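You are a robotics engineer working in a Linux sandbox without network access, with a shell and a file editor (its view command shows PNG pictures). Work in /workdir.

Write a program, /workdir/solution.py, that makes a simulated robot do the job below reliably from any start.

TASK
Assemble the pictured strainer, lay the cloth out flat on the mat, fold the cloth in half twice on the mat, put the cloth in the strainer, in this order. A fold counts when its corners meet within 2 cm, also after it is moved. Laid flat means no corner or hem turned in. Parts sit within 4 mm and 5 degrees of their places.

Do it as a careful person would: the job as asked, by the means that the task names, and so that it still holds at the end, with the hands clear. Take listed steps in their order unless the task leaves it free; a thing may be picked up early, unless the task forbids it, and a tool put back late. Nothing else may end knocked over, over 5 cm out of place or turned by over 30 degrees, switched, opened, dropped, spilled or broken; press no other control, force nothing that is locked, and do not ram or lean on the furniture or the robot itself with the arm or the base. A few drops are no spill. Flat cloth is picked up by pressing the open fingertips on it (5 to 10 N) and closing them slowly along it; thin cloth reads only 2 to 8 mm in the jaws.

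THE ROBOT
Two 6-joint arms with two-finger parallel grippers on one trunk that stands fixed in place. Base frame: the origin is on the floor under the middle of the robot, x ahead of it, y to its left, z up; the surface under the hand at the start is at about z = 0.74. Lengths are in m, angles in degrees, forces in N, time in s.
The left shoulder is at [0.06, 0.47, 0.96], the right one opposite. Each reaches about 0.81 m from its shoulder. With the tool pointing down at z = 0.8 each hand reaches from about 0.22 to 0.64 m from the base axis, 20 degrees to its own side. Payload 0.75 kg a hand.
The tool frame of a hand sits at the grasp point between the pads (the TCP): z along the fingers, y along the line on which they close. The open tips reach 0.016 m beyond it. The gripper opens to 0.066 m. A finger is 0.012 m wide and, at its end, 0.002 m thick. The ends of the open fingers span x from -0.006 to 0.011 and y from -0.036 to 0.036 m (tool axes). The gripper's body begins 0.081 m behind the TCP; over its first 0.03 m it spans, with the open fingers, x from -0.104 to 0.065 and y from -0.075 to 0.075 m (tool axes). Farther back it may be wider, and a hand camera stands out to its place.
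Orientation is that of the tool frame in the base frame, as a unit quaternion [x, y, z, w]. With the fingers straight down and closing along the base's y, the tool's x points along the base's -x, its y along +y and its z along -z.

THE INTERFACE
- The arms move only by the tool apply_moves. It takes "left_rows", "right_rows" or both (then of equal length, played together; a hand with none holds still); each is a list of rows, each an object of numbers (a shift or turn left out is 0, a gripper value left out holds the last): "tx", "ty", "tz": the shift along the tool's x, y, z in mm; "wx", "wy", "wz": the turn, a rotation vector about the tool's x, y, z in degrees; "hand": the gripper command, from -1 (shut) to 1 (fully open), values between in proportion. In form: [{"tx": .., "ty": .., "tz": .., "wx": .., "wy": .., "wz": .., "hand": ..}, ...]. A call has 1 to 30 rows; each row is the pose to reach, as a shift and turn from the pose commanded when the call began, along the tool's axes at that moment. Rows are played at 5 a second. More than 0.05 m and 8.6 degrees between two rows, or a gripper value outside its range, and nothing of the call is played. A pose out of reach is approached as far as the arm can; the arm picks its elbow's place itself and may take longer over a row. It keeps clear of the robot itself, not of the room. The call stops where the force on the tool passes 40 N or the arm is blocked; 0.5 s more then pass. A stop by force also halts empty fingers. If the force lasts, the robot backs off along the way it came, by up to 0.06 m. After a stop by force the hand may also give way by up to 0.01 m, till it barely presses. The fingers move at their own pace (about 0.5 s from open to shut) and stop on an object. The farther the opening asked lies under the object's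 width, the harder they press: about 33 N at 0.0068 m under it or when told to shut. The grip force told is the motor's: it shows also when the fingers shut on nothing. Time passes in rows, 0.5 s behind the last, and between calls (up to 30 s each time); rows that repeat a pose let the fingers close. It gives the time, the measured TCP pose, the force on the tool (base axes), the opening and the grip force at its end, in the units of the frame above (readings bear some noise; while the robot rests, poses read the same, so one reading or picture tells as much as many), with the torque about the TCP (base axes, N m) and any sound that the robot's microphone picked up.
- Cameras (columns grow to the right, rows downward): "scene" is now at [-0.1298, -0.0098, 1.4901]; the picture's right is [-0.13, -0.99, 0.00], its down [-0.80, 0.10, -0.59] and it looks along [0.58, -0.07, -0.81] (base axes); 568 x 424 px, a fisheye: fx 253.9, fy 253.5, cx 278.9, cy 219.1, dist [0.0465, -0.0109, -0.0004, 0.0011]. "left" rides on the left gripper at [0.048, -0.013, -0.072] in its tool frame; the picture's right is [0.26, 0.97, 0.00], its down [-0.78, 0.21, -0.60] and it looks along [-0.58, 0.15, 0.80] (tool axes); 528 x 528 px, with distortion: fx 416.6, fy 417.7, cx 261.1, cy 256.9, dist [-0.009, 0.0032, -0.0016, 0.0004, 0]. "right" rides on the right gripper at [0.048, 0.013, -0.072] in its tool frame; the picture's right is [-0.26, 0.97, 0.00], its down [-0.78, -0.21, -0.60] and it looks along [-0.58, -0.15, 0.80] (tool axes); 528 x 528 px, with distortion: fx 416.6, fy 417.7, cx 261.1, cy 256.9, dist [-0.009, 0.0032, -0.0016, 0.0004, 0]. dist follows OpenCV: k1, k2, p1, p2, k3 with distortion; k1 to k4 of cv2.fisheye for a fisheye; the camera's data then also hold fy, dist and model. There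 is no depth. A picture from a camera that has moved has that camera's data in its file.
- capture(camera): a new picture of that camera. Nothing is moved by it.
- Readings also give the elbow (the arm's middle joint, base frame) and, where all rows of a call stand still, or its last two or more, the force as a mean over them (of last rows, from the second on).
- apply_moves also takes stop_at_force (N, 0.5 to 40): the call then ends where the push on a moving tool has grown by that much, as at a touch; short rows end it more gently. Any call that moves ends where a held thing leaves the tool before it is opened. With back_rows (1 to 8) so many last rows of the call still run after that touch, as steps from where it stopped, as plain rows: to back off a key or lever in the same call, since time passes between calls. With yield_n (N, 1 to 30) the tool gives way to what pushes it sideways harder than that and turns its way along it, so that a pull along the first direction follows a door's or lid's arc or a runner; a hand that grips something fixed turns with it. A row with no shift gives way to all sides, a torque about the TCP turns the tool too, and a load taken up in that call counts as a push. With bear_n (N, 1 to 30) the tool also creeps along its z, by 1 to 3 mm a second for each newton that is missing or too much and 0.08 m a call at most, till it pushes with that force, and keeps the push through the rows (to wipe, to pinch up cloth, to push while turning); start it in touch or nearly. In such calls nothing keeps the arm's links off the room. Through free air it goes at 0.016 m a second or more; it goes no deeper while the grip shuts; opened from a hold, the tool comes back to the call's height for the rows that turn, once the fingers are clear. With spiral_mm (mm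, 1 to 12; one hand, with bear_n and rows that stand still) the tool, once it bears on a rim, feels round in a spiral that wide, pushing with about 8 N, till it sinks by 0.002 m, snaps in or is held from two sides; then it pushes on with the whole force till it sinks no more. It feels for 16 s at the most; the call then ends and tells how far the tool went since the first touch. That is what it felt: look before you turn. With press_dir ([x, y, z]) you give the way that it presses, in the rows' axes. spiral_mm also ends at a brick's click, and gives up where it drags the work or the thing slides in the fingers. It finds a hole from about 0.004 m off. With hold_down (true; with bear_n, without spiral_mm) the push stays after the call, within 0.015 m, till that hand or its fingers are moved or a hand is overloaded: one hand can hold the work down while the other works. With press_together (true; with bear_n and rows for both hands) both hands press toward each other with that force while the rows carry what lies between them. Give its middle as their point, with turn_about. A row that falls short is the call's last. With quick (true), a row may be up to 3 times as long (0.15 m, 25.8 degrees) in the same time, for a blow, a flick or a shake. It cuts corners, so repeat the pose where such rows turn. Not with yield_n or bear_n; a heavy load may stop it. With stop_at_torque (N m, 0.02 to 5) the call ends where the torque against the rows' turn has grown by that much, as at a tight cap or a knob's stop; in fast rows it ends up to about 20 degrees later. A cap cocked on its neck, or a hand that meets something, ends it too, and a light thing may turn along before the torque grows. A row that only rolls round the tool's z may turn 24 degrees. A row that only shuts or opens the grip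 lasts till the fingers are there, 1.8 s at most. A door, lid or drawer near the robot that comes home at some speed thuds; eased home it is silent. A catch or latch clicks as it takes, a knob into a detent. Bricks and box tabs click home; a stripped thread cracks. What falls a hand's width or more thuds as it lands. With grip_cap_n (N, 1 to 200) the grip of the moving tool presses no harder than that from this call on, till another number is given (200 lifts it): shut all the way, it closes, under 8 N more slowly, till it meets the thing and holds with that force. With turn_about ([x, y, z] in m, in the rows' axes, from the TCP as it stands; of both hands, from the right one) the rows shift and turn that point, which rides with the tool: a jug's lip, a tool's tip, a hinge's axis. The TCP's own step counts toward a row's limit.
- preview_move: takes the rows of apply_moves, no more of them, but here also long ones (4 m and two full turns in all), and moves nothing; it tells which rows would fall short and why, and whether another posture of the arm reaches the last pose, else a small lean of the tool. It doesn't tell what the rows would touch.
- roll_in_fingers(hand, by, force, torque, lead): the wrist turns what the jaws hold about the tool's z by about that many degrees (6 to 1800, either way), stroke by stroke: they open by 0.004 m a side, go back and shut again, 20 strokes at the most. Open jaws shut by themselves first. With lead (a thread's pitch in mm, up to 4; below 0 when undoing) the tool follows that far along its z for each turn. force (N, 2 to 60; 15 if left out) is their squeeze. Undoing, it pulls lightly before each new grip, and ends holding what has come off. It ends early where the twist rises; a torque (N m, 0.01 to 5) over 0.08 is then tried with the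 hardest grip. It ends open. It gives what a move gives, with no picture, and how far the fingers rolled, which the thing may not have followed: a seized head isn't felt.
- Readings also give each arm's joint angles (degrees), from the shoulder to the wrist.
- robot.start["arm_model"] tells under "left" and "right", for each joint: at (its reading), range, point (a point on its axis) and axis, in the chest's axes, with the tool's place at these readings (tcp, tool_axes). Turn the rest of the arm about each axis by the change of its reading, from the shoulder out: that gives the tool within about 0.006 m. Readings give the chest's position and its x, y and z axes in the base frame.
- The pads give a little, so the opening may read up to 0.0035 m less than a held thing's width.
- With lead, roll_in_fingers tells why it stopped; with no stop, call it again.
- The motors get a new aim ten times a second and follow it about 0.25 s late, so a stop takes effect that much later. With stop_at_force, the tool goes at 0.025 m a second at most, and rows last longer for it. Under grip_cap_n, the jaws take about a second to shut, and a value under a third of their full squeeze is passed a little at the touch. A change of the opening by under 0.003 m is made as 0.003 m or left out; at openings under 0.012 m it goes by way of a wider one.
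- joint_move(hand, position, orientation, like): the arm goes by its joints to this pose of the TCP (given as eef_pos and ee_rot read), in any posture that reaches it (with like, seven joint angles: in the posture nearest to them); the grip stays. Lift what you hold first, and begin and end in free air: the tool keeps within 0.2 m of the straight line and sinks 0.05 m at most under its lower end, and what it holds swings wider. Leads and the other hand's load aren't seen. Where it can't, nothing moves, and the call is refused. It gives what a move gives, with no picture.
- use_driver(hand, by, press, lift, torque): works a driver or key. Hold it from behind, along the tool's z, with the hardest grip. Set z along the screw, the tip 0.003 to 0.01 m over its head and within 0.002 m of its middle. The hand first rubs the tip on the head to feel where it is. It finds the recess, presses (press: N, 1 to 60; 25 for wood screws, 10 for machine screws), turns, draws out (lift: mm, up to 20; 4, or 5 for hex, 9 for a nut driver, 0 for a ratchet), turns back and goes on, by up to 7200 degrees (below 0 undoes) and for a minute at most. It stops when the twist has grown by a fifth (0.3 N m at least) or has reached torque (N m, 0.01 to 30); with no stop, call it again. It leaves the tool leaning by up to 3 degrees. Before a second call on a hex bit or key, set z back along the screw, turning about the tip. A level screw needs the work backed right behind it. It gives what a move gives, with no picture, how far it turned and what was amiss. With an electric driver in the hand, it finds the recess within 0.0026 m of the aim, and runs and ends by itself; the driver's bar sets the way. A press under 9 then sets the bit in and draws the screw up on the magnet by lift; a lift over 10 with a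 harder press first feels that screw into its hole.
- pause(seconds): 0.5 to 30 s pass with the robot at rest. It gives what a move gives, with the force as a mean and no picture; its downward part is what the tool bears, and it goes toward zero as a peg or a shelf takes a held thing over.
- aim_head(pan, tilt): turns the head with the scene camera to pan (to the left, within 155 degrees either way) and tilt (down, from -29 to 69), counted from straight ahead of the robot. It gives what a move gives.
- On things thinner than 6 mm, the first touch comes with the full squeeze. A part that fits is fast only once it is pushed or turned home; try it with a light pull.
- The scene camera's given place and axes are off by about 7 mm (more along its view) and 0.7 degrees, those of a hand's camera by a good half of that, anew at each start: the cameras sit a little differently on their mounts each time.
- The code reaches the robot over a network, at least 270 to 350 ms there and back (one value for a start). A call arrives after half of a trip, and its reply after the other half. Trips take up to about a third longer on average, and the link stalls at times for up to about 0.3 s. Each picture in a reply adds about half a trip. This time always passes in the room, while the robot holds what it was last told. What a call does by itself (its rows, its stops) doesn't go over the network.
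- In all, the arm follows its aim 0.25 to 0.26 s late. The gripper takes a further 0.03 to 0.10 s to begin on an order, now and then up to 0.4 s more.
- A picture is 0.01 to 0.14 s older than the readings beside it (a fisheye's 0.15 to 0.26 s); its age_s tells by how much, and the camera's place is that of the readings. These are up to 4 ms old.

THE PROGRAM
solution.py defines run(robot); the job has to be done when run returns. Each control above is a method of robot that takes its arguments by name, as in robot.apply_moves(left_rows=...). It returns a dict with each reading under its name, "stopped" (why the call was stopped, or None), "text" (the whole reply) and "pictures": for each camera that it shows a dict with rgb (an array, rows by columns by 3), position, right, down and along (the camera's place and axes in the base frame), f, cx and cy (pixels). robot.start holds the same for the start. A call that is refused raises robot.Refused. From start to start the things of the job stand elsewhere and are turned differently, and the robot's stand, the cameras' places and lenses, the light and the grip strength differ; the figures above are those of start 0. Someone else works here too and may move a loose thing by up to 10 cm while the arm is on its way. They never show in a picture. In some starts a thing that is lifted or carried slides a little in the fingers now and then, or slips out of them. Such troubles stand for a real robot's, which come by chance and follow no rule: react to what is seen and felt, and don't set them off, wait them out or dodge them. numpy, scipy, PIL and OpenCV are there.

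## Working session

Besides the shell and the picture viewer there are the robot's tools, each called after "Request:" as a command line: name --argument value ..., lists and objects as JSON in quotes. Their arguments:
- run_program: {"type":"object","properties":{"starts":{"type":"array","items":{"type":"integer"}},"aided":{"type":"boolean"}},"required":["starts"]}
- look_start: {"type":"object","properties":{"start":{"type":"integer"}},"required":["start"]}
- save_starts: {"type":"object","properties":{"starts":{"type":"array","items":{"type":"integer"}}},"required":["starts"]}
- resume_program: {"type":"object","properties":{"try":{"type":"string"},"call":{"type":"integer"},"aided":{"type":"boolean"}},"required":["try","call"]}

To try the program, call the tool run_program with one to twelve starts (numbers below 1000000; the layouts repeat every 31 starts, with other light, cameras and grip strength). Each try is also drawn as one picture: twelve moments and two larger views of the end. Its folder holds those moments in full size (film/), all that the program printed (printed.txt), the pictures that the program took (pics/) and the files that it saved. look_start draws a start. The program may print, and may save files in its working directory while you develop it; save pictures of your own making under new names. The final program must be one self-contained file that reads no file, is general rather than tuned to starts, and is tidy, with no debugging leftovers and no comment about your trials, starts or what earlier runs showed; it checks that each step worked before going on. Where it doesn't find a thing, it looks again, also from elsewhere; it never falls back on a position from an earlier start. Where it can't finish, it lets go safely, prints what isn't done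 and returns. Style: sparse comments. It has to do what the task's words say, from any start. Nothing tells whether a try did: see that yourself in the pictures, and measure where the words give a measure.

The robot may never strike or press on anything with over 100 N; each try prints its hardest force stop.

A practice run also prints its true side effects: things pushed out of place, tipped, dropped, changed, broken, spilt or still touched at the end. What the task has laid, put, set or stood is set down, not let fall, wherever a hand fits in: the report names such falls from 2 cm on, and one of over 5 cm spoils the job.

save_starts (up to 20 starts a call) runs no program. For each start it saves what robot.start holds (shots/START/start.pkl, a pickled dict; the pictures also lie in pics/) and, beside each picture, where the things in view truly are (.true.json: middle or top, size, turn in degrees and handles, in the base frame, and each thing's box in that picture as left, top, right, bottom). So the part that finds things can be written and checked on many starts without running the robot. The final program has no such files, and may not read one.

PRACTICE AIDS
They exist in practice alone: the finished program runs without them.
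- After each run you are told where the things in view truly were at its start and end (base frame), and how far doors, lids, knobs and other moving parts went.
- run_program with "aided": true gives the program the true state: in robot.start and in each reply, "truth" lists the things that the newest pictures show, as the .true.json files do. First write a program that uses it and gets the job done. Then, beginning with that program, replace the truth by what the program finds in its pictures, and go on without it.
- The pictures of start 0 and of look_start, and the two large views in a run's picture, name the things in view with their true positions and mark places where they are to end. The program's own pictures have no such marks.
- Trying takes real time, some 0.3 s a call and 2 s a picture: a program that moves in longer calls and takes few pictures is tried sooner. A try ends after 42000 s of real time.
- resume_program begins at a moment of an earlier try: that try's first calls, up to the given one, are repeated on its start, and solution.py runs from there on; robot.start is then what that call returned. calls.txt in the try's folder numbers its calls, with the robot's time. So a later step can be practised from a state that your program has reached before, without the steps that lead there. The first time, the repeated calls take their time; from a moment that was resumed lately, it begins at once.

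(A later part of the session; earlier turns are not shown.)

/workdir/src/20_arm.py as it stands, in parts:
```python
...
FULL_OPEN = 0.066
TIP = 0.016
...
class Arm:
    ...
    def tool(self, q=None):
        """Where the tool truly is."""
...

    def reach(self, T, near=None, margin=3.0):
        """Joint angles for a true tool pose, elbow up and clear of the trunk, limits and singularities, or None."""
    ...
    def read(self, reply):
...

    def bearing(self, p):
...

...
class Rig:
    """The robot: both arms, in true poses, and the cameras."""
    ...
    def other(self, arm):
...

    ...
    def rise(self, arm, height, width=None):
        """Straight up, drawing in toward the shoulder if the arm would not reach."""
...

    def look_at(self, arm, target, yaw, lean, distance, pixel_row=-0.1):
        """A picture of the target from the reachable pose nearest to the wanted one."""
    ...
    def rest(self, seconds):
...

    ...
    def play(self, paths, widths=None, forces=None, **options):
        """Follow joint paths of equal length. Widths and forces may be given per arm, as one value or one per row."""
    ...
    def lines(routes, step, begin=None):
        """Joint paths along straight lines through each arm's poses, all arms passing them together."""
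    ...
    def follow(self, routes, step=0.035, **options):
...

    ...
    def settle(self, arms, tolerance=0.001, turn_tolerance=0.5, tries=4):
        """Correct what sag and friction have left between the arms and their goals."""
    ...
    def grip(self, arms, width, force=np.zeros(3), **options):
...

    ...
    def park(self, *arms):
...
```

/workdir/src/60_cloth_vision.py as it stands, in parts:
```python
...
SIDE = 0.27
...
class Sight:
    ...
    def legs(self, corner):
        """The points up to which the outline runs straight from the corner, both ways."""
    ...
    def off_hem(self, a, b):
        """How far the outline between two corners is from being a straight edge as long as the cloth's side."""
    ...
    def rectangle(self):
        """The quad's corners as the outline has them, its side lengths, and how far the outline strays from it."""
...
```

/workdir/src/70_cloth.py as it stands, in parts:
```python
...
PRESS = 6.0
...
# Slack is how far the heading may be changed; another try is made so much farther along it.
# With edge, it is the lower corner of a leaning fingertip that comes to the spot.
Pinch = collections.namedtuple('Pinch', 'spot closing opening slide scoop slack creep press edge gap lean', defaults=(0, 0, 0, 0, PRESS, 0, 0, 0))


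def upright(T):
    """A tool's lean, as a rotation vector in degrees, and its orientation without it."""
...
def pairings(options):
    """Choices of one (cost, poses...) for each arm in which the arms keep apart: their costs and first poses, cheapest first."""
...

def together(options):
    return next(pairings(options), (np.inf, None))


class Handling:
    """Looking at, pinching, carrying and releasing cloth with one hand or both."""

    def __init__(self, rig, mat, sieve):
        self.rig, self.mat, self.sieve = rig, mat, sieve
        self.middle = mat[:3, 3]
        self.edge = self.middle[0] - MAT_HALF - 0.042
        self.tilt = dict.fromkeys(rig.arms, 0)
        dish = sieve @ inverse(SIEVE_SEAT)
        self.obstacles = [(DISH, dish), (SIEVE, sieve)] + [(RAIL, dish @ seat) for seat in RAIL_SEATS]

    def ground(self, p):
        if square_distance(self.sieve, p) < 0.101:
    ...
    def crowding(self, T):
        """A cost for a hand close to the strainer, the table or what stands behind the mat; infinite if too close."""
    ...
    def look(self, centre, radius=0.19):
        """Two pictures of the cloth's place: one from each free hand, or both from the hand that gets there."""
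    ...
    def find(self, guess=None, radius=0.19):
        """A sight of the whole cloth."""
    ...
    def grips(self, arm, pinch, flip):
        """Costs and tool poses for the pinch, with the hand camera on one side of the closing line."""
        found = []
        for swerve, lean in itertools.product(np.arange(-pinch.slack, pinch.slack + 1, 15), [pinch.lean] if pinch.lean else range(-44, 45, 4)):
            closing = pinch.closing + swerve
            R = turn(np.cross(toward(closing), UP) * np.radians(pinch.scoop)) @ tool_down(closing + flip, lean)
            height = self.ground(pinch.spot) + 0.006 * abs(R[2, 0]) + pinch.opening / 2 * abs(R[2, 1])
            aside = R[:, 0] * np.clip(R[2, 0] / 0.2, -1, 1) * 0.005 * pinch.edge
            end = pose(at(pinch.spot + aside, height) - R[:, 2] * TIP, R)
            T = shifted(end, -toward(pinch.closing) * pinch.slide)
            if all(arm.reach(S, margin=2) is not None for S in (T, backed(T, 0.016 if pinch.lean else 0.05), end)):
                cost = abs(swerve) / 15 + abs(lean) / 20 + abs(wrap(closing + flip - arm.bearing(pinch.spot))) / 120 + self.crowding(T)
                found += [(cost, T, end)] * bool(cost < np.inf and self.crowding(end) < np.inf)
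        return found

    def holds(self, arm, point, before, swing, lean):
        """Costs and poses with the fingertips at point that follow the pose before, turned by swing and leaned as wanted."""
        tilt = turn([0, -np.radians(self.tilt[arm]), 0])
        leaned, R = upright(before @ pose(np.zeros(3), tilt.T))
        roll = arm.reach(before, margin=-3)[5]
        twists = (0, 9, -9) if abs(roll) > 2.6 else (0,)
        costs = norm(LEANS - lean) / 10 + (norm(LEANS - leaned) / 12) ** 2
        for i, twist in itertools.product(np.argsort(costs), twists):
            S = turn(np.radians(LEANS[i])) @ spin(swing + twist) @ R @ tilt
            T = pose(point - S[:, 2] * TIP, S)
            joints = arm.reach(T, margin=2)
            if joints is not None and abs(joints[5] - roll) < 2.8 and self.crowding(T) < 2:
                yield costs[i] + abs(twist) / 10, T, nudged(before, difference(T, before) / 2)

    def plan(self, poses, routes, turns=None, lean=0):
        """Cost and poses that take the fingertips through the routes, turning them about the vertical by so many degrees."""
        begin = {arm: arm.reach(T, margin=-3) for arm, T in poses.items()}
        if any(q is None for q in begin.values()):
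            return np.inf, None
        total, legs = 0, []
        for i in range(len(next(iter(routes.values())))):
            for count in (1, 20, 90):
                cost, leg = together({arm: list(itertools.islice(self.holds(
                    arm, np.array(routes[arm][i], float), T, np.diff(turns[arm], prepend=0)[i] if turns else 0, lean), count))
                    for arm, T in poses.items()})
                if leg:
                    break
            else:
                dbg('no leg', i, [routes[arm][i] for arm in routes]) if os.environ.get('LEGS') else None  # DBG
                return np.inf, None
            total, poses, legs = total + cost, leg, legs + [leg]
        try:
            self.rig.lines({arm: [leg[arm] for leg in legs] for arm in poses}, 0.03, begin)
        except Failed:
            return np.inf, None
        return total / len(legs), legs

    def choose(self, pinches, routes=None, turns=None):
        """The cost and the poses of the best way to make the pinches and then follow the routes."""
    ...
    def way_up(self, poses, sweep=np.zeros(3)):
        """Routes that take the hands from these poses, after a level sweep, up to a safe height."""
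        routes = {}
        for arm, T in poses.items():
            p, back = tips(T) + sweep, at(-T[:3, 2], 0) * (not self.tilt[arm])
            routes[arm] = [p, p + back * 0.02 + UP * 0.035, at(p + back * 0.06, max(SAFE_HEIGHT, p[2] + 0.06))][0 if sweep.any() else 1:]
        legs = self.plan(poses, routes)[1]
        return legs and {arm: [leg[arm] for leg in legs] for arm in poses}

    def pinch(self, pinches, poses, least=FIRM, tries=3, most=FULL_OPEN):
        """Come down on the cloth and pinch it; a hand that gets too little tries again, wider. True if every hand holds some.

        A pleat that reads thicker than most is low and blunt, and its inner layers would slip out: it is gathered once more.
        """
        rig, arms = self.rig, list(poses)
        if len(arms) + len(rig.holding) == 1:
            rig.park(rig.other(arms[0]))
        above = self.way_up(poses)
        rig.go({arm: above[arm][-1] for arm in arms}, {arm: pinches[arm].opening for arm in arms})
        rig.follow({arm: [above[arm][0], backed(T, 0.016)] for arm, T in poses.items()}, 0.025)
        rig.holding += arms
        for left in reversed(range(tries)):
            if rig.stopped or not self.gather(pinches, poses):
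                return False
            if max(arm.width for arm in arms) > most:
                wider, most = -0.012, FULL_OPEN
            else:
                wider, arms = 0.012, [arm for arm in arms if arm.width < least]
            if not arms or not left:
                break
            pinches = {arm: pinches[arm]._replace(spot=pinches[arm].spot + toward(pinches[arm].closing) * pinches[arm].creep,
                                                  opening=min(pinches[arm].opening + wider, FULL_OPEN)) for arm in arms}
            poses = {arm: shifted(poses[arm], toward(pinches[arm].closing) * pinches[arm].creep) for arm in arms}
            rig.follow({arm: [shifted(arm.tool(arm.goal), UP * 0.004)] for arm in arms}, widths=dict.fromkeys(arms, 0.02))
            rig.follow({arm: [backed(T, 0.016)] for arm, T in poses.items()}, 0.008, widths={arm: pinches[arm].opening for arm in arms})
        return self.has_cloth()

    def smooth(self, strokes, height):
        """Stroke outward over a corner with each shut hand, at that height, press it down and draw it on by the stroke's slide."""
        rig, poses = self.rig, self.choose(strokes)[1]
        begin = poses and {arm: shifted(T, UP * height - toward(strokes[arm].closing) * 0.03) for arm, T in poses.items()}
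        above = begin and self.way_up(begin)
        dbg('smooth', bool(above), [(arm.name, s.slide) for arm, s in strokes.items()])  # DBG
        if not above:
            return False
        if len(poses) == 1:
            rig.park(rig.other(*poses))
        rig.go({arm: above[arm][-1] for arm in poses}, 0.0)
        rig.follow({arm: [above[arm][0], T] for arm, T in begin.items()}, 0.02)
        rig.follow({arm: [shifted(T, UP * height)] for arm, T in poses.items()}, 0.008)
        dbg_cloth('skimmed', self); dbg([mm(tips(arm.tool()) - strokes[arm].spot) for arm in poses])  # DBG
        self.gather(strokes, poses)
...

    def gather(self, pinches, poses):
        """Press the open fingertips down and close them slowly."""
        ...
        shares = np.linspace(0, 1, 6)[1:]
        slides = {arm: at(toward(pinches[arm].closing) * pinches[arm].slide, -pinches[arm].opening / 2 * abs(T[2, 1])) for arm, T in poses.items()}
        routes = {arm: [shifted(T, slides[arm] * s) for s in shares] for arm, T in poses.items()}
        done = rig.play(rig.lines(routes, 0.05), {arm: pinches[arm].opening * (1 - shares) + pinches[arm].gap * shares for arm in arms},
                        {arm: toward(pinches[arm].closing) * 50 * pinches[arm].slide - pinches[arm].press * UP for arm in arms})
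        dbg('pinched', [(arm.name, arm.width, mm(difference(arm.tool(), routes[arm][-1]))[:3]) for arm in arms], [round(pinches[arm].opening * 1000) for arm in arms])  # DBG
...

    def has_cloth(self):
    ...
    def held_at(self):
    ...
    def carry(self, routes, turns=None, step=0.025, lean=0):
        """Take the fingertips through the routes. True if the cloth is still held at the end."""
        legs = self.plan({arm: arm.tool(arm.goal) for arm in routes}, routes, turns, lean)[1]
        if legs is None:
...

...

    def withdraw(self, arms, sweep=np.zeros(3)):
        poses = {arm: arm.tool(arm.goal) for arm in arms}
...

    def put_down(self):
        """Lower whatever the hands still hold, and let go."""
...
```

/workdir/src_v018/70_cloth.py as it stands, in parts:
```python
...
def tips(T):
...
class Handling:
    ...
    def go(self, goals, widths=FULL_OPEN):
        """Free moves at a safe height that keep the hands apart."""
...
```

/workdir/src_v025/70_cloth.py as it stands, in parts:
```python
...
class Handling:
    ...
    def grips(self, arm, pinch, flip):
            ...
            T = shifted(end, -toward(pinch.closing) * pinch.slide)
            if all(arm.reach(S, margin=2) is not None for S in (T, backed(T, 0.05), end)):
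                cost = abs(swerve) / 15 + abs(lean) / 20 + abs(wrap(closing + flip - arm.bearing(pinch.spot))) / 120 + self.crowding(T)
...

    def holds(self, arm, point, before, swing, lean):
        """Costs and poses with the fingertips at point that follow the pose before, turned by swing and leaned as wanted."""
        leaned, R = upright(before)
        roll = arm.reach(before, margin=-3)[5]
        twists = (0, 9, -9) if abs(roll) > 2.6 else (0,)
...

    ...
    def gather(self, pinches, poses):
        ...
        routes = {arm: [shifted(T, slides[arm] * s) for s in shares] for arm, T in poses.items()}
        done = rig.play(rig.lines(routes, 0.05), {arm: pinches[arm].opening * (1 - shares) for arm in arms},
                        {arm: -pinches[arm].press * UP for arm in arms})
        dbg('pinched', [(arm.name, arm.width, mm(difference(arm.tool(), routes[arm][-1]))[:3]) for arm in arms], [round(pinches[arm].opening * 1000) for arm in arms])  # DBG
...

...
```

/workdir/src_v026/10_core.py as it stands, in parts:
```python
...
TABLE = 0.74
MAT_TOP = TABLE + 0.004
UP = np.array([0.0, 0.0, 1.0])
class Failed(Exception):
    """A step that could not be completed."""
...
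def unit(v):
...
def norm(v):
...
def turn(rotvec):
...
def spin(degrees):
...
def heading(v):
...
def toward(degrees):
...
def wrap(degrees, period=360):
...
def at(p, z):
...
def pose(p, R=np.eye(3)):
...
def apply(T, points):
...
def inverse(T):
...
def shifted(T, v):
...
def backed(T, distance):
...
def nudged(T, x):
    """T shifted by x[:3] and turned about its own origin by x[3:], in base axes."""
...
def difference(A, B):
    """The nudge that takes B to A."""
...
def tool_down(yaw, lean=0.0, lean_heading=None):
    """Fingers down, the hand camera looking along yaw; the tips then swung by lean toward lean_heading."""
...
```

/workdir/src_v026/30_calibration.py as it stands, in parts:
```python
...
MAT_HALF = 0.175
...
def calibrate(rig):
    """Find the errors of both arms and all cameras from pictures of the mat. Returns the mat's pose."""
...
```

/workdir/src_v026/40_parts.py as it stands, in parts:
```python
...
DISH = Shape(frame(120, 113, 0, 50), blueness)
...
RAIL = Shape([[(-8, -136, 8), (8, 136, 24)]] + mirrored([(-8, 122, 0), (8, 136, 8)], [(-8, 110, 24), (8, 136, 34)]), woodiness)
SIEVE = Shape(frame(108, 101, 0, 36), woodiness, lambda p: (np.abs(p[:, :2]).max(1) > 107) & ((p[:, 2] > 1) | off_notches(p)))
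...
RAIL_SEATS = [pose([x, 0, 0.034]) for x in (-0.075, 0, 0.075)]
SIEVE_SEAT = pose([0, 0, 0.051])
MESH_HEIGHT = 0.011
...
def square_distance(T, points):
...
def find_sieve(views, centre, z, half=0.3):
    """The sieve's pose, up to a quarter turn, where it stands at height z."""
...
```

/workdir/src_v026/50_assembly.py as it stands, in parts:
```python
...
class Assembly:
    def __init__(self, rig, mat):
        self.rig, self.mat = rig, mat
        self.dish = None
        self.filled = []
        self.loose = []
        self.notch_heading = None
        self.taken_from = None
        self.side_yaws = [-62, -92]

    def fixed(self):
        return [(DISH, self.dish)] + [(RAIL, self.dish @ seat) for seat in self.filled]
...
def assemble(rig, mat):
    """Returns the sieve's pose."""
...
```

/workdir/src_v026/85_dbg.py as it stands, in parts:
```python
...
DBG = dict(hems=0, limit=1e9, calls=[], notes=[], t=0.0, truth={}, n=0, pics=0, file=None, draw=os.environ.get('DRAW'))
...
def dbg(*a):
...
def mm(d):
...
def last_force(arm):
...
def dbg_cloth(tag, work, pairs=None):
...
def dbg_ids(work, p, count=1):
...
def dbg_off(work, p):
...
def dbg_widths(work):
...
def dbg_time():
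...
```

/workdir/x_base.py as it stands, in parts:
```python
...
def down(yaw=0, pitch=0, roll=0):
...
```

```bash
cd /workdir; cp -r src src_v033; cp exp/mat.py exp/mat_033.py
python3 - <<'EOF'
import re
p='src/70_cloth.py'; s=open(p).read()
def rep(a,b,n=1):
    global s
    assert s.count(a)>=1,a
    s=s.replace(a,b) if n==0 else s.replace(a,b,n)
rep('''# With edge, it is the lower corner of a leaning fingertip that comes to the spot.
Pinch = collections.namedtuple('Pinch', 'spot closing opening slide scoop slack creep press edge gap lean', defaults=(0, 0, 0, 0, PRESS, 0, 0, 0))
''','''Pinch = collections.namedtuple('Pinch', 'spot closing opening slide slack creep press', defaults=(0, 0, 0, PRESS))
# Letting go: the hands' lean, how far they open, how far they then sweep on, and how far they rise while opening.
Release = collections.namedtuple('Release', 'lean opening sweep lift')
PLAIN, LOW, SWEEP = Release(0, 0.03, 0, 0), Release(0, 0.04, 0, -0.007), Release(30, 0.016, 0.028, 0.005)
''')
rep('''def together(options):
    return next(pairings(options), (np.inf, None))
''','''def together(options):
    return next(pairings(options), (np.inf, None))


def part(routes, first, end=None):
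    return {arm: route[first:end] for arm, route in routes.items()}


def stage(routes, index):
    return {arm: route[index] for arm, route in routes.items()}


def standing(point, R, opening):
    """The pose in which the lowest edge of the fingertips is as high as the point below their middle."""
    return pose(point + UP * (0.006 * abs(R[2, 0]) + opening / 2 * abs(R[2, 1])) - R[:, 2] * TIP, R)
''')
rep('''        self.rig, self.mat, self.sieve = rig, mat, sieve
        self.middle = mat[:3, 3]
        self.edge = self.middle[0] - MAT_HALF - 0.042
        self.tilt = dict.fromkeys(rig.arms, 0)
        dish = sieve @ inverse(SIEVE_SEAT)
        self.obstacles = [(DISH, dish), (SIEVE, sieve)] + [(RAIL, dish @ seat) for seat in RAIL_SEATS]
''','''        self.rig, self.mat = rig, mat
        self.middle = mat[:3, 3]
        self.note_strainer(sieve)

    def note_strainer(self, sieve):
        dish = sieve @ inverse(SIEVE_SEAT)
        self.sieve = sieve
        self.obstacles = [(DISH, dish), (SIEVE, sieve)] + [(RAIL, dish @ seat) for seat in RAIL_SEATS]
''')
rep('''[pinch.lean] if pinch.lean else range(-44, 45, 4)):
            closing = pinch.closing + swerve
            R = turn(np.cross(toward(closing), UP) * np.radians(pinch.scoop)) @ tool_down(closing + flip, lean)
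            height = self.ground(pinch.spot) + 0.006 * abs(R[2, 0]) + pinch.opening / 2 * abs(R[2, 1])
            aside = R[:, 0] * np.clip(R[2, 0] / 0.2, -1, 1) * 0.005 * pinch.edge
            end = pose(at(pinch.spot + aside, height) - R[:, 2] * TIP, R)
''','''range(-44, 45, 4)):
            closing = pinch.closing + swerve
            end = standing(at(pinch.spot, self.ground(pinch.spot)), tool_down(closing + flip, lean), pinch.opening)
''')
rep("backed(T, 0.016 if pinch.lean else 0.05)","backed(T, 0.05)")
rep('''        tilt = turn([0, -np.radians(self.tilt[arm]), 0])
        leaned, R = upright(before @ pose(np.zeros(3), tilt.T))
''','''        leaned, R = upright(before)
''')
rep("spin(swing + twist) @ R @ tilt","spin(swing + twist) @ R")
rep('''        """Cost and poses that take the fingertips through the routes, turning them about the vertical by so many degrees."""''',
    '''        """Cost and routes of poses that take the fingertips through the points, turning them about the vertical by so many degrees."""''')
rep('''        try:
            self.rig.lines({arm: [leg[arm] for leg in legs] for arm in poses}, 0.03, begin)
        except Failed:
            return np.inf, None
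        return total / len(legs), legs
''','''        planned = {arm: [leg[arm] for leg in legs] for arm in poses}
        try:
            self.rig.lines(planned, 0.03, begin)
        except Failed:
            return np.inf, None
        return total / len(legs), planned
''')
rep("at(-T[:3, 2], 0) * (not self.tilt[arm])","at(-T[:3, 2], 0)")
rep('''        legs = self.plan(poses, routes)[1]
        return legs and {arm: [leg[arm] for leg in legs] for arm in poses}
''','''        return self.plan(poses, routes)[1]

    def come_down(self, poses, ends, openings):
        """Bring the hands from above, the way they would leave the poses, to the ends; a hand that has no part makes room."""
        rig, above = self.rig, self.way_up(poses)
        if not above:
            raise Failed('the hands do not get down to the cloth')
        if len(poses) + len(rig.holding) == 1:
            rig.park(rig.other(*poses))
        rig.go(stage(above, -1), openings)
        return rig.follow({arm: [above[arm][0], T] for arm, T in ends.items()}, 0.025)
''')
rep('''        if len(arms) + len(rig.holding) == 1:
            rig.park(rig.other(arms[0]))
        above = self.way_up(poses)
        rig.go({arm: above[arm][-1] for arm in arms}, {arm: pinches[arm].opening for arm in arms})
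        rig.follow({arm: [above[arm][0], backed(T, 0.016)] for arm, T in poses.items()}, 0.025)
''','''        self.come_down(poses, {arm: backed(T, 0.016) for arm, T in poses.items()}, {arm: pinches[arm].opening for arm in arms})
''')
rep('''        A pleat that reads thicker than most is low and blunt, and its inner layers would slip out: it is gathered once more.
''','''        A hand that reads more than most has caught several layers: it tries again, narrower.
''')
a=s.index('        rig, poses = self.rig, self.choose(strokes)[1]'); b=s.index('    def gather(')
s=s[:a]+'''        poses = self.choose(strokes)[1]
        if not poses:
            raise Failed('the hands do not reach the cloth\\'s corners')
        begin = {arm: shifted(T, UP * height - toward(strokes[arm].closing) * 0.03) for arm, T in poses.items()}
        done = (self.come_down(begin, begin, 0.0) and self.rig.follow({arm: [shifted(T, UP * height)] for arm, T in poses.items()}, 0.008)
                and self.gather(strokes, poses))
        self.withdraw(list(poses))
        return done

    def drag(self, routes, opening):
        """Press the fingertips on the cloth at the first poses and draw it through the others, making up for the arms' lag."""
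        rig, arms, begin = self.rig, list(routes), stage(routes, 0)
        done = self.come_down(begin, {arm: shifted(T, UP * 0.016) for arm, T in begin.items()}, opening)
        rig.settle(arms, 0.002, 1, 2)
        lead = dict.fromkeys(arms, np.zeros(3))
        for i in [*range(len(routes[arms[0]])), -1]:
            poses = stage(routes, i)
            done = done and rig.follow({arm: [shifted(T, lead[arm])] for arm, T in poses.items()}, 0.008, forces=dict.fromkeys(arms, -4.5 * UP))
            lead = {arm: np.clip(lead[arm] + 0.5 * at(tips(T) - tips(arm.tool()), 0), -0.015, 0.015) for arm, T in poses.items()}
            dbg('drawn', i, [(mm(tips(arm.tool()) - tips(T)).tolist(), last_force(arm)) for arm, T in poses.items()]); dbg_layers('D', self)  # DBG
        rig.follow({arm: [shifted(arm.tool(), UP * z) for z in (0.002, 0.02)] for arm in arms}, 0.01)
        self.withdraw(arms)
        return done

    def draw(self, spots, middles, swings):
        """Draw the cloth with a shut hand on each spot, so that its middle passes through the points, turned by the swings."""
        pinches = {arm: Pinch(spot, heading(spot - middles[0]), 0, slack=90) for arm, spot in spots.items()}
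        points = {arm: [at(p + spin(s) @ (spot - middles[0]), MAT_TOP + 0.008) for p, s in zip(middles[1:], swings[1:])] for arm, spot in spots.items()}
        turns = dict.fromkeys(spots, swings[1:])
        poses = self.choose(pinches, points, turns)[1]
        if not poses:
            raise Failed('the hands do not reach across the cloth')
        routes = self.plan(poses, points, turns)[1]
        dbg('draw', [[int(norm(upright(T)[0])) for T in [poses[arm]] + route] for arm, route in routes.items()])  # DBG
        return self.drag({arm: [standing(at(tips(T), MAT_TOP + 0.002), T[:3, :3], 0.004) for T in [poses[arm]] + route] for arm, route in routes.items()}, 0.0)

'''+s[b:]
rep("slides = {arm: at(toward(pinches[arm].closing) * pinches[arm].slide, -pinches[arm].opening / 2 * abs(T[2, 1])) for arm, T in poses.items()}",
    "slides = {arm: toward(pinches[arm].closing) * pinches[arm].slide for arm in arms}")
rep('''{arm: pinches[arm].opening * (1 - shares) + pinches[arm].gap * shares for arm in arms},
                        {arm: toward(pinches[arm].closing) * 50 * pinches[arm].slide - pinches[arm].press * UP for arm in arms})''',
    '''{arm: pinches[arm].opening * (1 - shares) for arm in arms},
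                        {arm: 50 * slides[arm] - pinches[arm].press * UP for arm in arms})''')
a=s.index('        legs = self.plan({arm: arm.tool(arm.goal) for arm in routes}'); b=s.index('    def withdraw(')
s=s[:a]+'''        planned = self.plan({arm: arm.tool(arm.goal) for arm in routes}, routes, turns, lean)[1]
        if not planned:
            raise Failed('the hands do not reach the cloth\\'s place')
        self.rig.follow(planned, step)
        return self.has_cloth()

    def release(self, style=PLAIN, way=np.zeros(3)):
        """Open while the hands move along way, which unrolls the pinched hem, and rise."""
        rig = self.rig
        poses, rig.holding = {arm: arm.tool(arm.goal) for arm in rig.holding}, []
        way = way * (style.sweep > 0)
        ends = self.plan(poses, {arm: [tips(T) + way * style.opening / 2 + UP * style.lift] for arm, T in poses.items()})[1]
        paths = rig.lines({arm: [nudged(T, difference(ends[arm][0] if ends else T, T) * s) for s in (1 / 3, 2 / 3, 1)] for arm, T in poses.items()}, 0.05)
        rig.play(paths, {arm: np.linspace(0, style.opening, len(path) + 1)[1:] for arm, path in paths.items()})
        self.withdraw(list(poses), way * style.sweep)

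'''+s[b:]
s=s.rstrip('\n')+'''

    def attempt(self, step, *arguments):
        """Run a step; what it leaves in the hands is put down. True if it came to its end."""
        done = False
        dbg_time(); dbg('STEP', step.__name__)  # DBG
        with contextlib.suppress(Failed, self.rig.robot.Refused):
            step = dbg_trouble(step)  # DBG
            done = step(*arguments)
        if self.rig.holding:
            self.put_down()
        dbg('DONE', step.__name__, done, dbg_widths(self))  # DBG
        return done
'''
open(p,'w').write(s)
EOF
git init -q . 2>/dev/null; rm -rf .git
rm src/75_steps.py
cat > src/75_spread.py <<'EOF'


# ---------------------------------------------------------------- laying the cloth flat

AWAY = toward(0)
# Where the fingertips meet, along the hem and inward from a corner, and their opening.
HEM_GRIPS = [(0.014, 0.011, 0.032), (0.014, 0.016, 0.04)]


def landing(end, way, length, drag=0.04):
    """A way for the fingertips that lays hanging cloth down so that it trails behind them."""
    s = np.linspace(0, 1, 8)[:, None]
    path = end - way * (length + drag) * (1 - s) + UP * (length - 0.004) * (1 - 0.25 * s - 0.75 * s ** 2.5)
    return [path[0] + UP * 0.03, *path]


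def corner_pinch(corner, along, grip, straight=False):
    """A pinch across that hem of the corner which runs most nearly along the given way; also the hem's direction."""
    inset, depth, opening = grip
    side = np.sign(np.cross(along, corner.inward)[2]) or 1
    hem = along if straight else spin(-45 * side) @ corner.inward
    inward = spin(90 * side) @ hem
    return Pinch(corner.place + hem * inset + inward * depth, heading(inward), opening, slack=45, creep=0.006), hem


def is_square(sight, area, side, stray):
    """Whether the footprint is a square of at least that area and side, from which the outline strays no farther."""
    if sight.area < area:
        return False
    _, sides, strays = sight.rectangle()
    dbg('square?', sight.area, np.round(sides * 1000), strays)  # DBG
    return sides.min() > side and strays < stray


class Spreading(Handling):
    def __init__(self, rig, mat, sieve):
        super().__init__(rig, mat, sieve)
        # The flat cloth's place: on the mat, and as far as it allows in both arms' reach.
        self.place = self.middle + [-0.012, np.clip(-0.4 * self.middle[1], -0.02, 0.01), 0]

    def over_edge(self, end, length, low):
        """A landing that draws the hanging cloth up over the table's near edge, which unrolls its hem."""
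        marks = (0.02, length + 0.04), (-0.08, length + 0.025), (-0.08, low), (0.01, low)
        return [at([self.middle[0] - MAT_HALF + x, end[1]], TABLE + z) for x, z in marks] + [end]

    def lay(self, routes, way, style):
        """Follow the routes down to the mat and let go there."""
        if not self.carry(routes, step=0.018, lean=np.cross(-way, UP) * style.lean):
            return False
        self.release(style, way)
        return True

    def line(self, middle, width):
        return {arm: middle + [0, arm.side * width / 2, 0] for arm in self.rig.arms}

    def through(self, points):
        return self.carry({arm: [p] for arm, p in points.items()})

    def stretch(self, width):
        """Part the hands over the mat till the cloth just holds them back; returns how far apart they are then, or None if it is lost."""
        rig, high, lags = self.rig, at([0.45, self.place[1] + 0.015], 1.01), []
        for wanted in np.arange(min(width, 0.39) - 0.012, 0.4, 0.012):
            if not self.through(self.line(high, wanted)):
                return None
            width = tips(rig.left.tool())[1] - tips(rig.right.tool())[1]
            lags.append(wanted - width)
            if len(lags) > 2 and lags[-1] > min(np.min(lags[1:]), 0.003) + 0.0045:
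                break
        dbg('stretched', width, dbg_widths(self)); dbg_cloth('taut', self)  # DBG
        return width - 0.002

    def laying_path(self, width, gathered, away):
        length = min(SIDE - gathered, SIDE ** 2 / (width + 0.025))
        end = self.place + [0, max(0, self.middle[1] - 0.145 + width / 2 - self.place[1]), 0.008]
        if away:
            return self.over_edge(end + AWAY * (SIDE / 2 - gathered), SIDE - gathered, SIDE - gathered - 0.035)
        return landing(end - AWAY * (SIDE / 2 - gathered + 0.013), -AWAY, length)

    def lay_out(self, width, gathered, away, style):
        """Lay the cloth that hangs between the hands down, away from the robot or toward it."""
        if width is None:
            return False
        first, *path = [self.line(p, width) for p in self.laying_path(width, gathered, away)]
        if not self.through(first):
            return False
        self.rig.rest(0.8)
        dbg_cloth('curtain', self); dbg(dbg_widths(self))  # DBG
        return self.lay({arm: [points[arm] for points in path] for arm in self.rig.arms}, AWAY if away else -AWAY, style)

    # ------------------------------------------------------------ from a heap

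    def take_corner(self, corners, top_layer):
        """Pinch the first corner in reach, with the left hand if it gets there. Returns the arm that holds it."""
        depth, opening, most = (0.018, 0.026, 0.0032) if top_layer else (0.015, 0.042, FULL_OPEN)
        for arm, corner in itertools.product(self.rig.arms, corners):
            pinches = {arm: Pinch(corner.place + corner.inward * depth, heading(corner.inward) + 90, opening, slack=45)}
            cost, poses = self.choose(pinches)
            if cost < 8:
                dbg('CORNER', arm.name, corner.place, corner.doubt, 'off', dbg_off(self, corner.place), cost, top_layer)  # DBG
                return arm if self.pinch(pinches, poses, tries=2, most=most) else None
        raise Failed('no corner of the cloth is in reach')

    def hang(self, arm, point, roll):
        """Lift the held cloth clear of the table and bring it to point, with the wrist at that angle."""
        T = arm.tool(arm.goal)
        here, inward = tips(T), unit(at(point - tips(T), 0))
        swing = arm.bearing(point) + roll - arm.bearing(here) - wrap(heading(-upright(T)[1][:, 0]) - arm.bearing(here))
        self.rig.park(self.rig.other(arm))
        route = [here + inward * 0.03 + UP * 0.11, at(here + inward * 0.11, 1.09), point]
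        return self.carry({arm: route}, {arm: np.array([0, 0.6, 1]) * swing})

    @staticmethod
    def second_pinches(sight, held):
        """Costs and pinches for the right hand: on a corner next to the held one, or on a hem by the farthest."""
        farthest = norm(sight.outline - held).max()
        for corner in sight.corners:
            distance = norm(corner.place - held)
            if distance > max(farthest - 0.015, SIDE):
                for hem in sight.legs(corner):
                    length = min(norm(hem - corner.place), 0.11)
                    spot = corner.place + unit(hem - corner.place) * max(length - 0.02, 0.02)
                    inward = sight.inward(spot, 0.015)
                    yield (corner.doubt + abs(corner.angle - 90) / 30 + 3 - 30 * length,
                           Pinch(spot + inward * 0.011, heading(inward), 0.032, slack=30, creep=0.006))
            elif distance > 0.19:
                yield 2 * corner.doubt - 1, corner_pinch(corner, unit(held - corner.place), HEM_GRIPS[0])[0]

    def trail(self):
        """The left hand draws the hanging cloth down along the mat. Returns the right hand's pinch on it."""
        rig, start = self.rig, np.array([0.42, min(self.middle[1], -0.01), 1.13])
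        end = at(start + [0, 0.36, 0], MAT_TOP + 0.02)
        for roll, limit in ((-30, 4), (60, 5), (15, np.inf)):
            if not self.hang(rig.left, start, roll):
                return None
            rig.rest(1)
            if not self.carry({rig.left: [start + [0, 0.02, -0.04], end]}, step=0.02):
                return None
            sight = self.look(end - [0.02, 0.26, 0], 0.17)
            dbg_cloth('kite', self)  # DBG
            for cost, pinch in sorted(self.second_pinches(sight, end), key=lambda option: option[0]) if sight.found else []:
                dbg('tip', cost, pinch.spot[:2], 'off', dbg_off(self, pinch.spot), norm(pinch.spot - end))  # DBG
                if cost > limit:
                    break
                poses = self.choose({rig.right: pinch})[1]
                if poses:
                    return {rig.right: pinch}, poses
        return None

    def open_out(self, corners, top_layer):
        """Hang the cloth from a corner, take it with the other hand as well, and lay it out."""
        rig, arm = self.rig, self.take_corner(corners, top_layer)
        if arm is rig.right:
            return (self.hang(arm, np.array([0.36, self.middle[1] - 0.06, 1.1]), 0)
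                    and self.carry({arm: [at([0.34, 0.13], MAT_TOP + 0.02)]}, step=0.02))
        second = arm and self.trail()
        if not second or not self.pinch(*second, tries=2):
            return False
        points = self.held_at()
        width = norm(points[rig.left] - points[rig.right]) - 0.01
        return self.through({arm: p + UP * 0.05 for arm, p in points.items()}) and self.lay_out(self.stretch(width), 0.02, False, SWEEP)

    # ------------------------------------------------------------ by two corners

    def pair_job(self, sight, a, b, grip):
        """The cost of lifting the cloth by the corners a (left hand) and b and laying it on the mat, and a function that does so."""
        rig, along, straight = self.rig, unit(b.place - a.place), sight.off_hem(a, b) < 0.04
        (left, left_hem), (right, right_hem) = corner_pinch(a, along, grip, straight), corner_pinch(b, -along, grip, straight)
        pinches, middle, apart = {rig.left: left, rig.right: right}, (left.spot + right.spot) / 2, left.spot - right.spot
        swing, gathered = wrap(90 - heading(apart)), grip[1] + grip[2] / 2
        width = np.clip(norm(b.place - a.place), 0.262, 0.272) - 2 * grip[0] + 0.003
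        inward = unit(sight.points.mean(0) - middle)
        near = (spin(swing) @ inward)[0] > 0
        path = self.laying_path(width, gathered, True)
        lifts = [middle + inward * 0.01 + UP * 0.04, at(middle + inward * 0.04, 0.87), at(middle * 0.6 + path[0] * 0.4, 0.96),
                 at(middle * 0.3 + path[0] * 0.7, 1.02)]
        shares = np.array([0, 0, 0.5] + [1] * (len(path) + 1))
        slack = max(min(norm(apart), width) - 0.017, 0.15)
        widths = [norm(apart) - 0.004] + [slack] * 3 + [width] * len(path)
        routes = {arm: [p + spin(swing * s) @ unit(apart) * arm.side * w / 2 for p, s, w in zip(lifts + path, shares, widths)] for arm in rig.arms}
        turns = {arm: (swing + wrap(heading(-apart) - heading(hem))) * shares for arm, hem in zip(rig.arms, (left_hem, -right_hem))}
        cost, poses = self.choose(pinches, routes, turns)

        def job():
            return (self.pinch(pinches, poses) and self.carry(part(routes, 0, 1)) and self.carry(part(routes, 1, 4), part(turns, 1, 4))
                    and self.lay_out(width if straight else self.stretch(slack + 0.01), gathered, True, PLAIN if near else LOW))

        dbg('hem', cost, [dbg_off(self, c.place) for c in (a, b)], [dbg_ids(self, c.place)[0] for c in (a, b)], straight, 'near' if near else 'far')  # DBG
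        return cost + abs(swing) / 60 + 3 * near, job

    def lay_by_corners(self, sight, pairs, grip):
        best = np.inf, None
        for doubt, a, b in pairs:
            for left, right in ((a, b), (b, a)):
                if doubt + 1 < best[0] and left.place[1] > right.place[1] - 0.08:
                    cost, job = self.pair_job(sight, left, right, grip)
                    best = min(best, (doubt + cost / 3, job), key=lambda option: option[0])
        if best[1] is None:
            raise Failed('no two corners of the cloth are in reach')
        return best[1]()

    # ------------------------------------------------------------ truing

    def square_up(self, sight, diagonal):
        """Press the corners of a diagonal down, and stretch it if it is the shorter one."""
        quad = sight.quad()
        lengths = norm(quad[:2] - quad[2:])
        near, far = sight.rectangle()[0][[diagonal, diagonal + 2]]
        short = (lengths[1 - diagonal] - lengths[diagonal]) / 2
        pull, outward = short + 0.007 if short > 0.003 else 0, unit(near - far)
        dbg('diagonal', diagonal, short, pull)  # DBG
        strokes = [Pinch(near + outward * (pull - 0.016), heading(outward), 0, pull, slack=90, press=4),
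                   Pinch(far + outward * 0.016, heading(-outward), 0, slack=90, press=5)]
        return self.smooth(dict(zip(self.rig.arms, strokes[::-1] if diagonal else strokes)), 0.008)

    def draw_on_mat(self, sight):
        """Draw the flat cloth to its place by the two corners that lead."""
        quad = sight.quad()
        middle = quad.mean(0)
        leading = sorted(sorted(quad, key=lambda p: (middle - p) @ (self.place - middle))[:2], key=lambda p: -p[1])
        spots = {arm: p + unit(middle - p) * 0.05 for arm, p in zip(self.rig.arms, leading)}
        swing = -wrap(heading(quad[3] + quad[2] - quad[1] - quad[0]), 90)
        return self.draw(spots, np.linspace(middle, self.place, 4), np.linspace(0, swing, 4))

    def on_mat(self, sight):
        dbg('on mat', square_distance(self.mat, sight.quad()).max() - MAT_HALF)  # DBG
        return square_distance(self.mat, sight.quad()).max() < MAT_HALF + 0.006

    def true_up(self, sight):
        """Bring a cloth that lies nearly flat onto the mat, press its corners down and make it square. Returns the new sight."""
        pressed = False
        for _ in range(5):
            quad = sight.quad()
            lengths = norm(quad[:2] - quad[2:])
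            if not self.on_mat(sight) and self.attempt(self.draw_on_mat, sight):
                pass
            elif pressed and np.ptp(lengths) < 0.006:
                break
            else:
                for diagonal in np.argsort(-lengths)[int(pressed):]:
                    self.attempt(self.square_up, sight, diagonal)
                pressed = True
            sight = self.find(sight.middle)
            dbg_cloth('SQUARED', self)  # DBG
            if not is_square(sight, 0.97, 0.245, 0.022):
                break
        return sight

    def spread(self, sight, loose=None):
        """Lay the cloth flat on the mat, and return the sight of it. A folded cloth is first taken by the corner nearest to loose."""
        pair_tries = fruitless = truings = 0
        for _ in range(24):
            dbg_cloth('STATE', self); dbg('area', sight.area)  # DBG
            if is_square(sight, 0.99, 0.25, 0.019):
                sight, ease, truings = self.true_up(sight), min(truings, 3) / 3, truings + 1
                if is_square(sight, 1.02 - 0.025 * ease, 0.262 - 0.006 * ease, 0.012 + 0.002 * ease) and self.on_mat(sight):
                    return sight
            pairs = [pair for pair in sight.pairs() if pair[0] < (9 if sight.area > 0.7 else 7)][:3]
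            if loose is None and pairs and sight.area > 0.33 and abs(sight.middle[1]) < 0.25 and pair_tries < (6 if sight.area > 0.7 else 2):
                done = self.attempt(self.lay_by_corners, sight, pairs, HEM_GRIPS[pair_tries // 2 % 2])
                pair_tries += 1 if done else 2
            else:
                skip = fruitless % max(1, min(3, len(sight.corners)))
                corners = sight.corners[skip:] + sight.corners[:skip] if loose is None else sorted(sight.corners, key=lambda c: norm(c.place - loose))
                done = self.attempt(self.open_out, corners, loose is not None)
                pair_tries, fruitless, loose = 0, fruitless + 1, None
            sight = self.find(self.place if done else sight.middle)
            fruitless *= sight.area < 0.62
        raise Failed('the cloth could not be laid flat')
EOF
cat > src/78_fold.py <<'EOF'


# ---------------------------------------------------------------- folding and stowing the cloth

PLEAT = 0.015
# Layers are clamped between the fingers, BITE deep, where they overhang the mat's near edge and leave a gap above the table.
BITE = 0.022
OVERHANG = 0.034
TWO_LAYERS, FOUR_LAYERS = 0.002, 0.003
# The lower fingertip's way: how far in from the cloth's rim, how high above the table, and the share of the full opening.
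WAY_UNDER = [(-0.04, 0.13, 1), (-0.036, 0.008, 1), (-0.02, 0.0025, 1), (-0.008, 0.0008, 1), (0.01, 0.0008, 1),
             (BITE + 0.008, 0.003, 1), (BITE, 0.003, 1)]
WAY_SHUT = [(BITE, 0.003 + 0.01 * s, 1 - s) for s in (0.25, 0.5, 0.7, 0.85, 1)]
# Lean, pitch and skew of a hand that reaches in from its side.
ATTITUDES = np.array(list(itertools.product(range(10, 61, 5), range(-20, 41, 5), range(-30, 41, 5))), float)
STRIP_HEADING, CORNER_HEADING = 6, -147


def sideways(arm, point, roll, lean, pitch, skew):
    """The pose of a hand that reaches in from its side, with the fingers above each other, rolled over away from the robot."""
    R = spin(-arm.side * skew) @ tool_down(0, lean, -90 * arm.side) @ turn(-UP * arm.side * np.radians(roll)) @ turn([0, np.radians(pitch), 0])
    return pose(point - R[:, 2] * TIP, R)


def is_folded(sight, times, ease):
    """Whether the footprint is that of the cloth folded once or twice with its edges together, give or take ease."""
    if not sight.found:
        return False
    _, sides, stray = sight.rectangle()
    dbg('folded?', times, sight.area, np.round(sides * 1000), stray)  # DBG
    short, long = np.sort(sides).reshape(2, 2)
    if times == 1:
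        return np.abs(short - 0.1375).max() < 0.0095 + ease and np.abs(long - 0.276).max() < 0.014 + ease and stray < 0.0155 + ease
    return np.abs(sides - 0.1405).max() < 0.0125 + ease and stray < 0.0135 + ease


class Laundry(Spreading):
    def __init__(self, rig, mat, sieve):
        super().__init__(rig, mat, sieve)
        # Where the free corners of the folded cloth were left.
        self.loose = None
        self.last_seen = None

    def see(self, place, radius):
        self.last_seen = self.find(place, radius)
        dbg_layers('seen', self)  # DBG
        return self.last_seen

    def find_strainer(self):
        rig, known = self.rig, self.sieve
        for lean in (-18, 0):
            views = rig.look_at(rig.right, known[:3, 3] + UP * 0.036, 0, lean, 0.38, -0.2)
            seen = find_sieve(views, known[:3, 3], known[2, 3]) if views else None
            if seen is not None:
                dbg('strainer', mm(difference(seen, known)))  # DBG
                self.note_strainer(pose(seen[:3, 3], spin(wrap(heading(seen[:, 0]) - heading(known[:, 0]), 90)) @ known[:3, :3]))
                return True
        return False

    def edge_x(self, y):
        return apply(self.mat, [-MAT_HALF, y - self.middle[1], 0])[0]

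    # ------------------------------------------------------------ clamping

    def clamp_route(self, arm, near, far):
        """Poses that slide the lower finger under the rim from near to far and bring the other down on it; also the hand's skew."""
        rim = near + (far - near) * (self.edge_x(near[1]) - 0.008 - near[0]) / (far - near)[0]
        for lean, skew in itertools.product((55, 50, 45, 40), range(0, 26, 5)):
            across = spin(-arm.side * skew) @ [0, -arm.side * np.cos(np.radians(lean)), np.sin(np.radians(lean))]
            poses = [sideways(arm, at(rim, TABLE + z) - self.mat[:3, 1] * arm.side * inward + across * (share * FULL_OPEN / 2 + 0.002), 0, lean, 0, skew)
                     for inward, z, share in WAY_UNDER + WAY_SHUT]
            if all(arm.reach(T, margin=2) is not None and self.crowding(T) < 0.9 for T in poses):
                dbg('clamp', arm.name, lean, skew, tips(poses[-1]))  # DBG
                return poses, skew
        raise Failed('the hands do not reach the mat\'s edge')

    def creep(self, routes):
        """Follow the routes in short moves, taking out after each what the joints have lagged."""
        paths = self.rig.lines(routes, 0.0075)
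        for i in range(len(next(iter(paths.values())))):
            if not self.rig.play(part(paths, i, i + 1), stop_at_force=25):
                return False
            dbg('creep', [(mm(difference(arm.tool(), arm.tool(arm.goal)))[:3].tolist(), dbg_lower_tip(arm)) for arm in paths])  # DBG
            for arm in paths:
                arm.bias = arm.bias + 0.7 * np.clip(arm.goal - arm.q, -0.02, 0.02)
        return True

    def squeeze(self, routes, marks):
        paths = self.rig.lines(routes, 0.05)
        shares = np.interp(np.linspace(0, len(marks) - 1, len(next(iter(paths.values())))), range(len(marks)), [mark[2] for mark in marks])
        return self.rig.play(paths, dict.fromkeys(paths, shares * FULL_OPEN))

    def clamp(self, routes, least):
        """Clamp the cloth's rims. If a hand reads less than all layers, the hands let go and back out again."""
        rig, arms, under = self.rig, list(routes), len(WAY_UNDER)
        if len(arms) == 1:
            rig.park(rig.other(*arms))
        rig.go(stage(routes, 0))
        for lift in (0, 0.001, 0.002):
            rig.follow(part(routes, 1, 2), 0.02)
            rig.settle(arms, 0.0015, 0.7, 2)
            if self.creep({arm: [shifted(T, UP * lift) for T in route[2:under]] for arm, route in routes.items()}):
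                dbg_layers('under', self); DBG['pics_on'] and rig.look(arms[0])  # DBG
                self.squeeze(part(routes, under), WAY_SHUT)
                dbg_layers('clamped', self); DBG['pics_on'] and rig.look(arms[0])  # DBG
                if not rig.stopped and min(arm.width for arm in arms) > least:
                    rig.holding = arms
                    return True
                self.squeeze({arm: route[-2:under - 2:-1] for arm, route in routes.items()}, WAY_SHUT[-2::-1] + WAY_UNDER[-1:])
                break
        rig.follow({arm: route[2::-1] for arm, route in routes.items()}, 0.012)
        dbg_layers('backed out', self)  # DBG
        return False

    def unclamp(self, routes):
        """Open a little on the way to the first poses, draw the fingers out to the second, and rise through the rest."""
        rig = self.rig
        dbg_layers('laid', self); DBG['pics_on'] and rig.look(list(routes)[0])  # DBG
        rig.holding = []
        paths = rig.lines(part(routes, 0, 1), 0.003)
        rig.play(paths, {arm: np.linspace(0, 0.016, len(path) + 1)[1:] for arm, path in paths.items()})
        dbg_layers('opened', self)  # DBG
        rig.follow(part(routes, 1, 2), 0.008)
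        dbg_layers('left', self)  # DBG
        rig.follow(part(routes, 2), 0.018)
        dbg_layers('released', self)  # DBG

    # ------------------------------------------------------------ first fold

    def fold_once(self, sight, strip):
        """Lift the cloth by a pleat in each hand, so that both halves hang, and lay it down with the fold away from the robot."""
        rig, quad = self.rig, sight.rectangle()[0]
        ends = (quad[0] + quad[3]) / 2, (quad[1] + quad[2]) / 2
        along, middle = unit(ends[0] - ends[1]), quad.mean(0)
        pinches = {arm: Pinch(end - along * arm.side * 0.025, heading(along) + 90, 0.04) for arm, end in zip(rig.arms, ends)}
        end = strip + AWAY * (SIDE / 4 - PLEAT) + UP * 0.009
        path = self.over_edge(end - AWAY * 0.07 + UP * 0.034, SIDE / 2 - PLEAT, 0.085) + [end]
        path = [middle + UP * 0.04, *np.linspace(at(middle, path[0][2]), path[0], 4), *path[1:]]
        swings = np.clip((np.arange(len(path)) - 1) / 3, 0, 1) * wrap(90 - heading(along))
        routes = {arm: [p + spin(s) @ (pinch.spot - middle) for p, s in zip(path, swings)] for arm, pinch in pinches.items()}
        turns = dict.fromkeys(pinches, swings)
        poses = self.choose(pinches, routes, turns)[1]
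        if not poses:
            raise Failed('the hands do not reach across the cloth')
        dbg_mark(self, quad)  # DBG
        if not (self.pinch(pinches, poses) and self.carry(part(routes, 0, 2), step=0.018) and self.carry(part(routes, 2, 5), part(turns, 2, 5), 0.018)):
            return False
        rig.rest(0.8)
        dbg_layers('lifted', self)  # DBG
        return self.lay(part(routes, 5), AWAY, SWEEP)

    # ------------------------------------------------------------ second fold

    def strip_errors(self, quad):
        """How far the strip must be shifted and turned to lie along x, with the fold to the right and its near end over the mat's edge."""
        middle = quad.mean(0)
        lengthwise = max(quad[0] + quad[3] - quad[1] - quad[2], quad[2] + quad[3] - quad[0] - quad[1], key=norm) / 2
        swing = (STRIP_HEADING - heading(lengthwise) + 135) % 180 - 135
        y = np.clip(self.middle[1] - 0.06, -0.07, 0.03) + SIDE / 4 + 0.012
        return at([self.edge_x(y) - OVERHANG - 0.003 + norm(lengthwise) / 2, y] - middle[:2], 0), swing

    def turn_strip(self, sight):
        quad = sight.quad()
        middle, (shift, swing) = quad.mean(0), self.strip_errors(quad)
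        along = toward(STRIP_HEADING - swing)
        offset = along * 0.075 + spin(-90) @ along * 0.025
        inside = AWAY * 0.035 * min(1, abs(swing) / 45)
        count = int(abs(swing) / 15) + 2
        middles = np.r_[np.linspace(middle, middle + shift + inside, count), [middle + shift + inside / 2, middle + shift]]
        dbg('turn strip', mm(shift), swing)  # DBG
        return self.draw({self.rig.left: middle + offset, self.rig.right: middle - offset}, middles, np.r_[np.linspace(0, swing, count), swing, swing])

    def rolling_route(self, arm, points, rolls, leans, skews, joints):
        """Poses through the points, as near to the wanted attitudes as the arm and the strainer allow."""
        poses, attitude = [], np.array([leans[0], 0, skews[0]])
        for point, roll, lean, skew in zip(points, rolls, leans, skews):
            costs = np.abs(ATTITUDES - [lean, 0, skew]).sum(1) + ((ATTITUDES - attitude) ** 2).sum(1) / 25
            for attitude in ATTITUDES[np.argsort(costs)[:700]]:
                T = sideways(arm, point, roll, *attitude)
                q = arm.reach(T, margin=2) if self.crowding(T) < 0.7 else None
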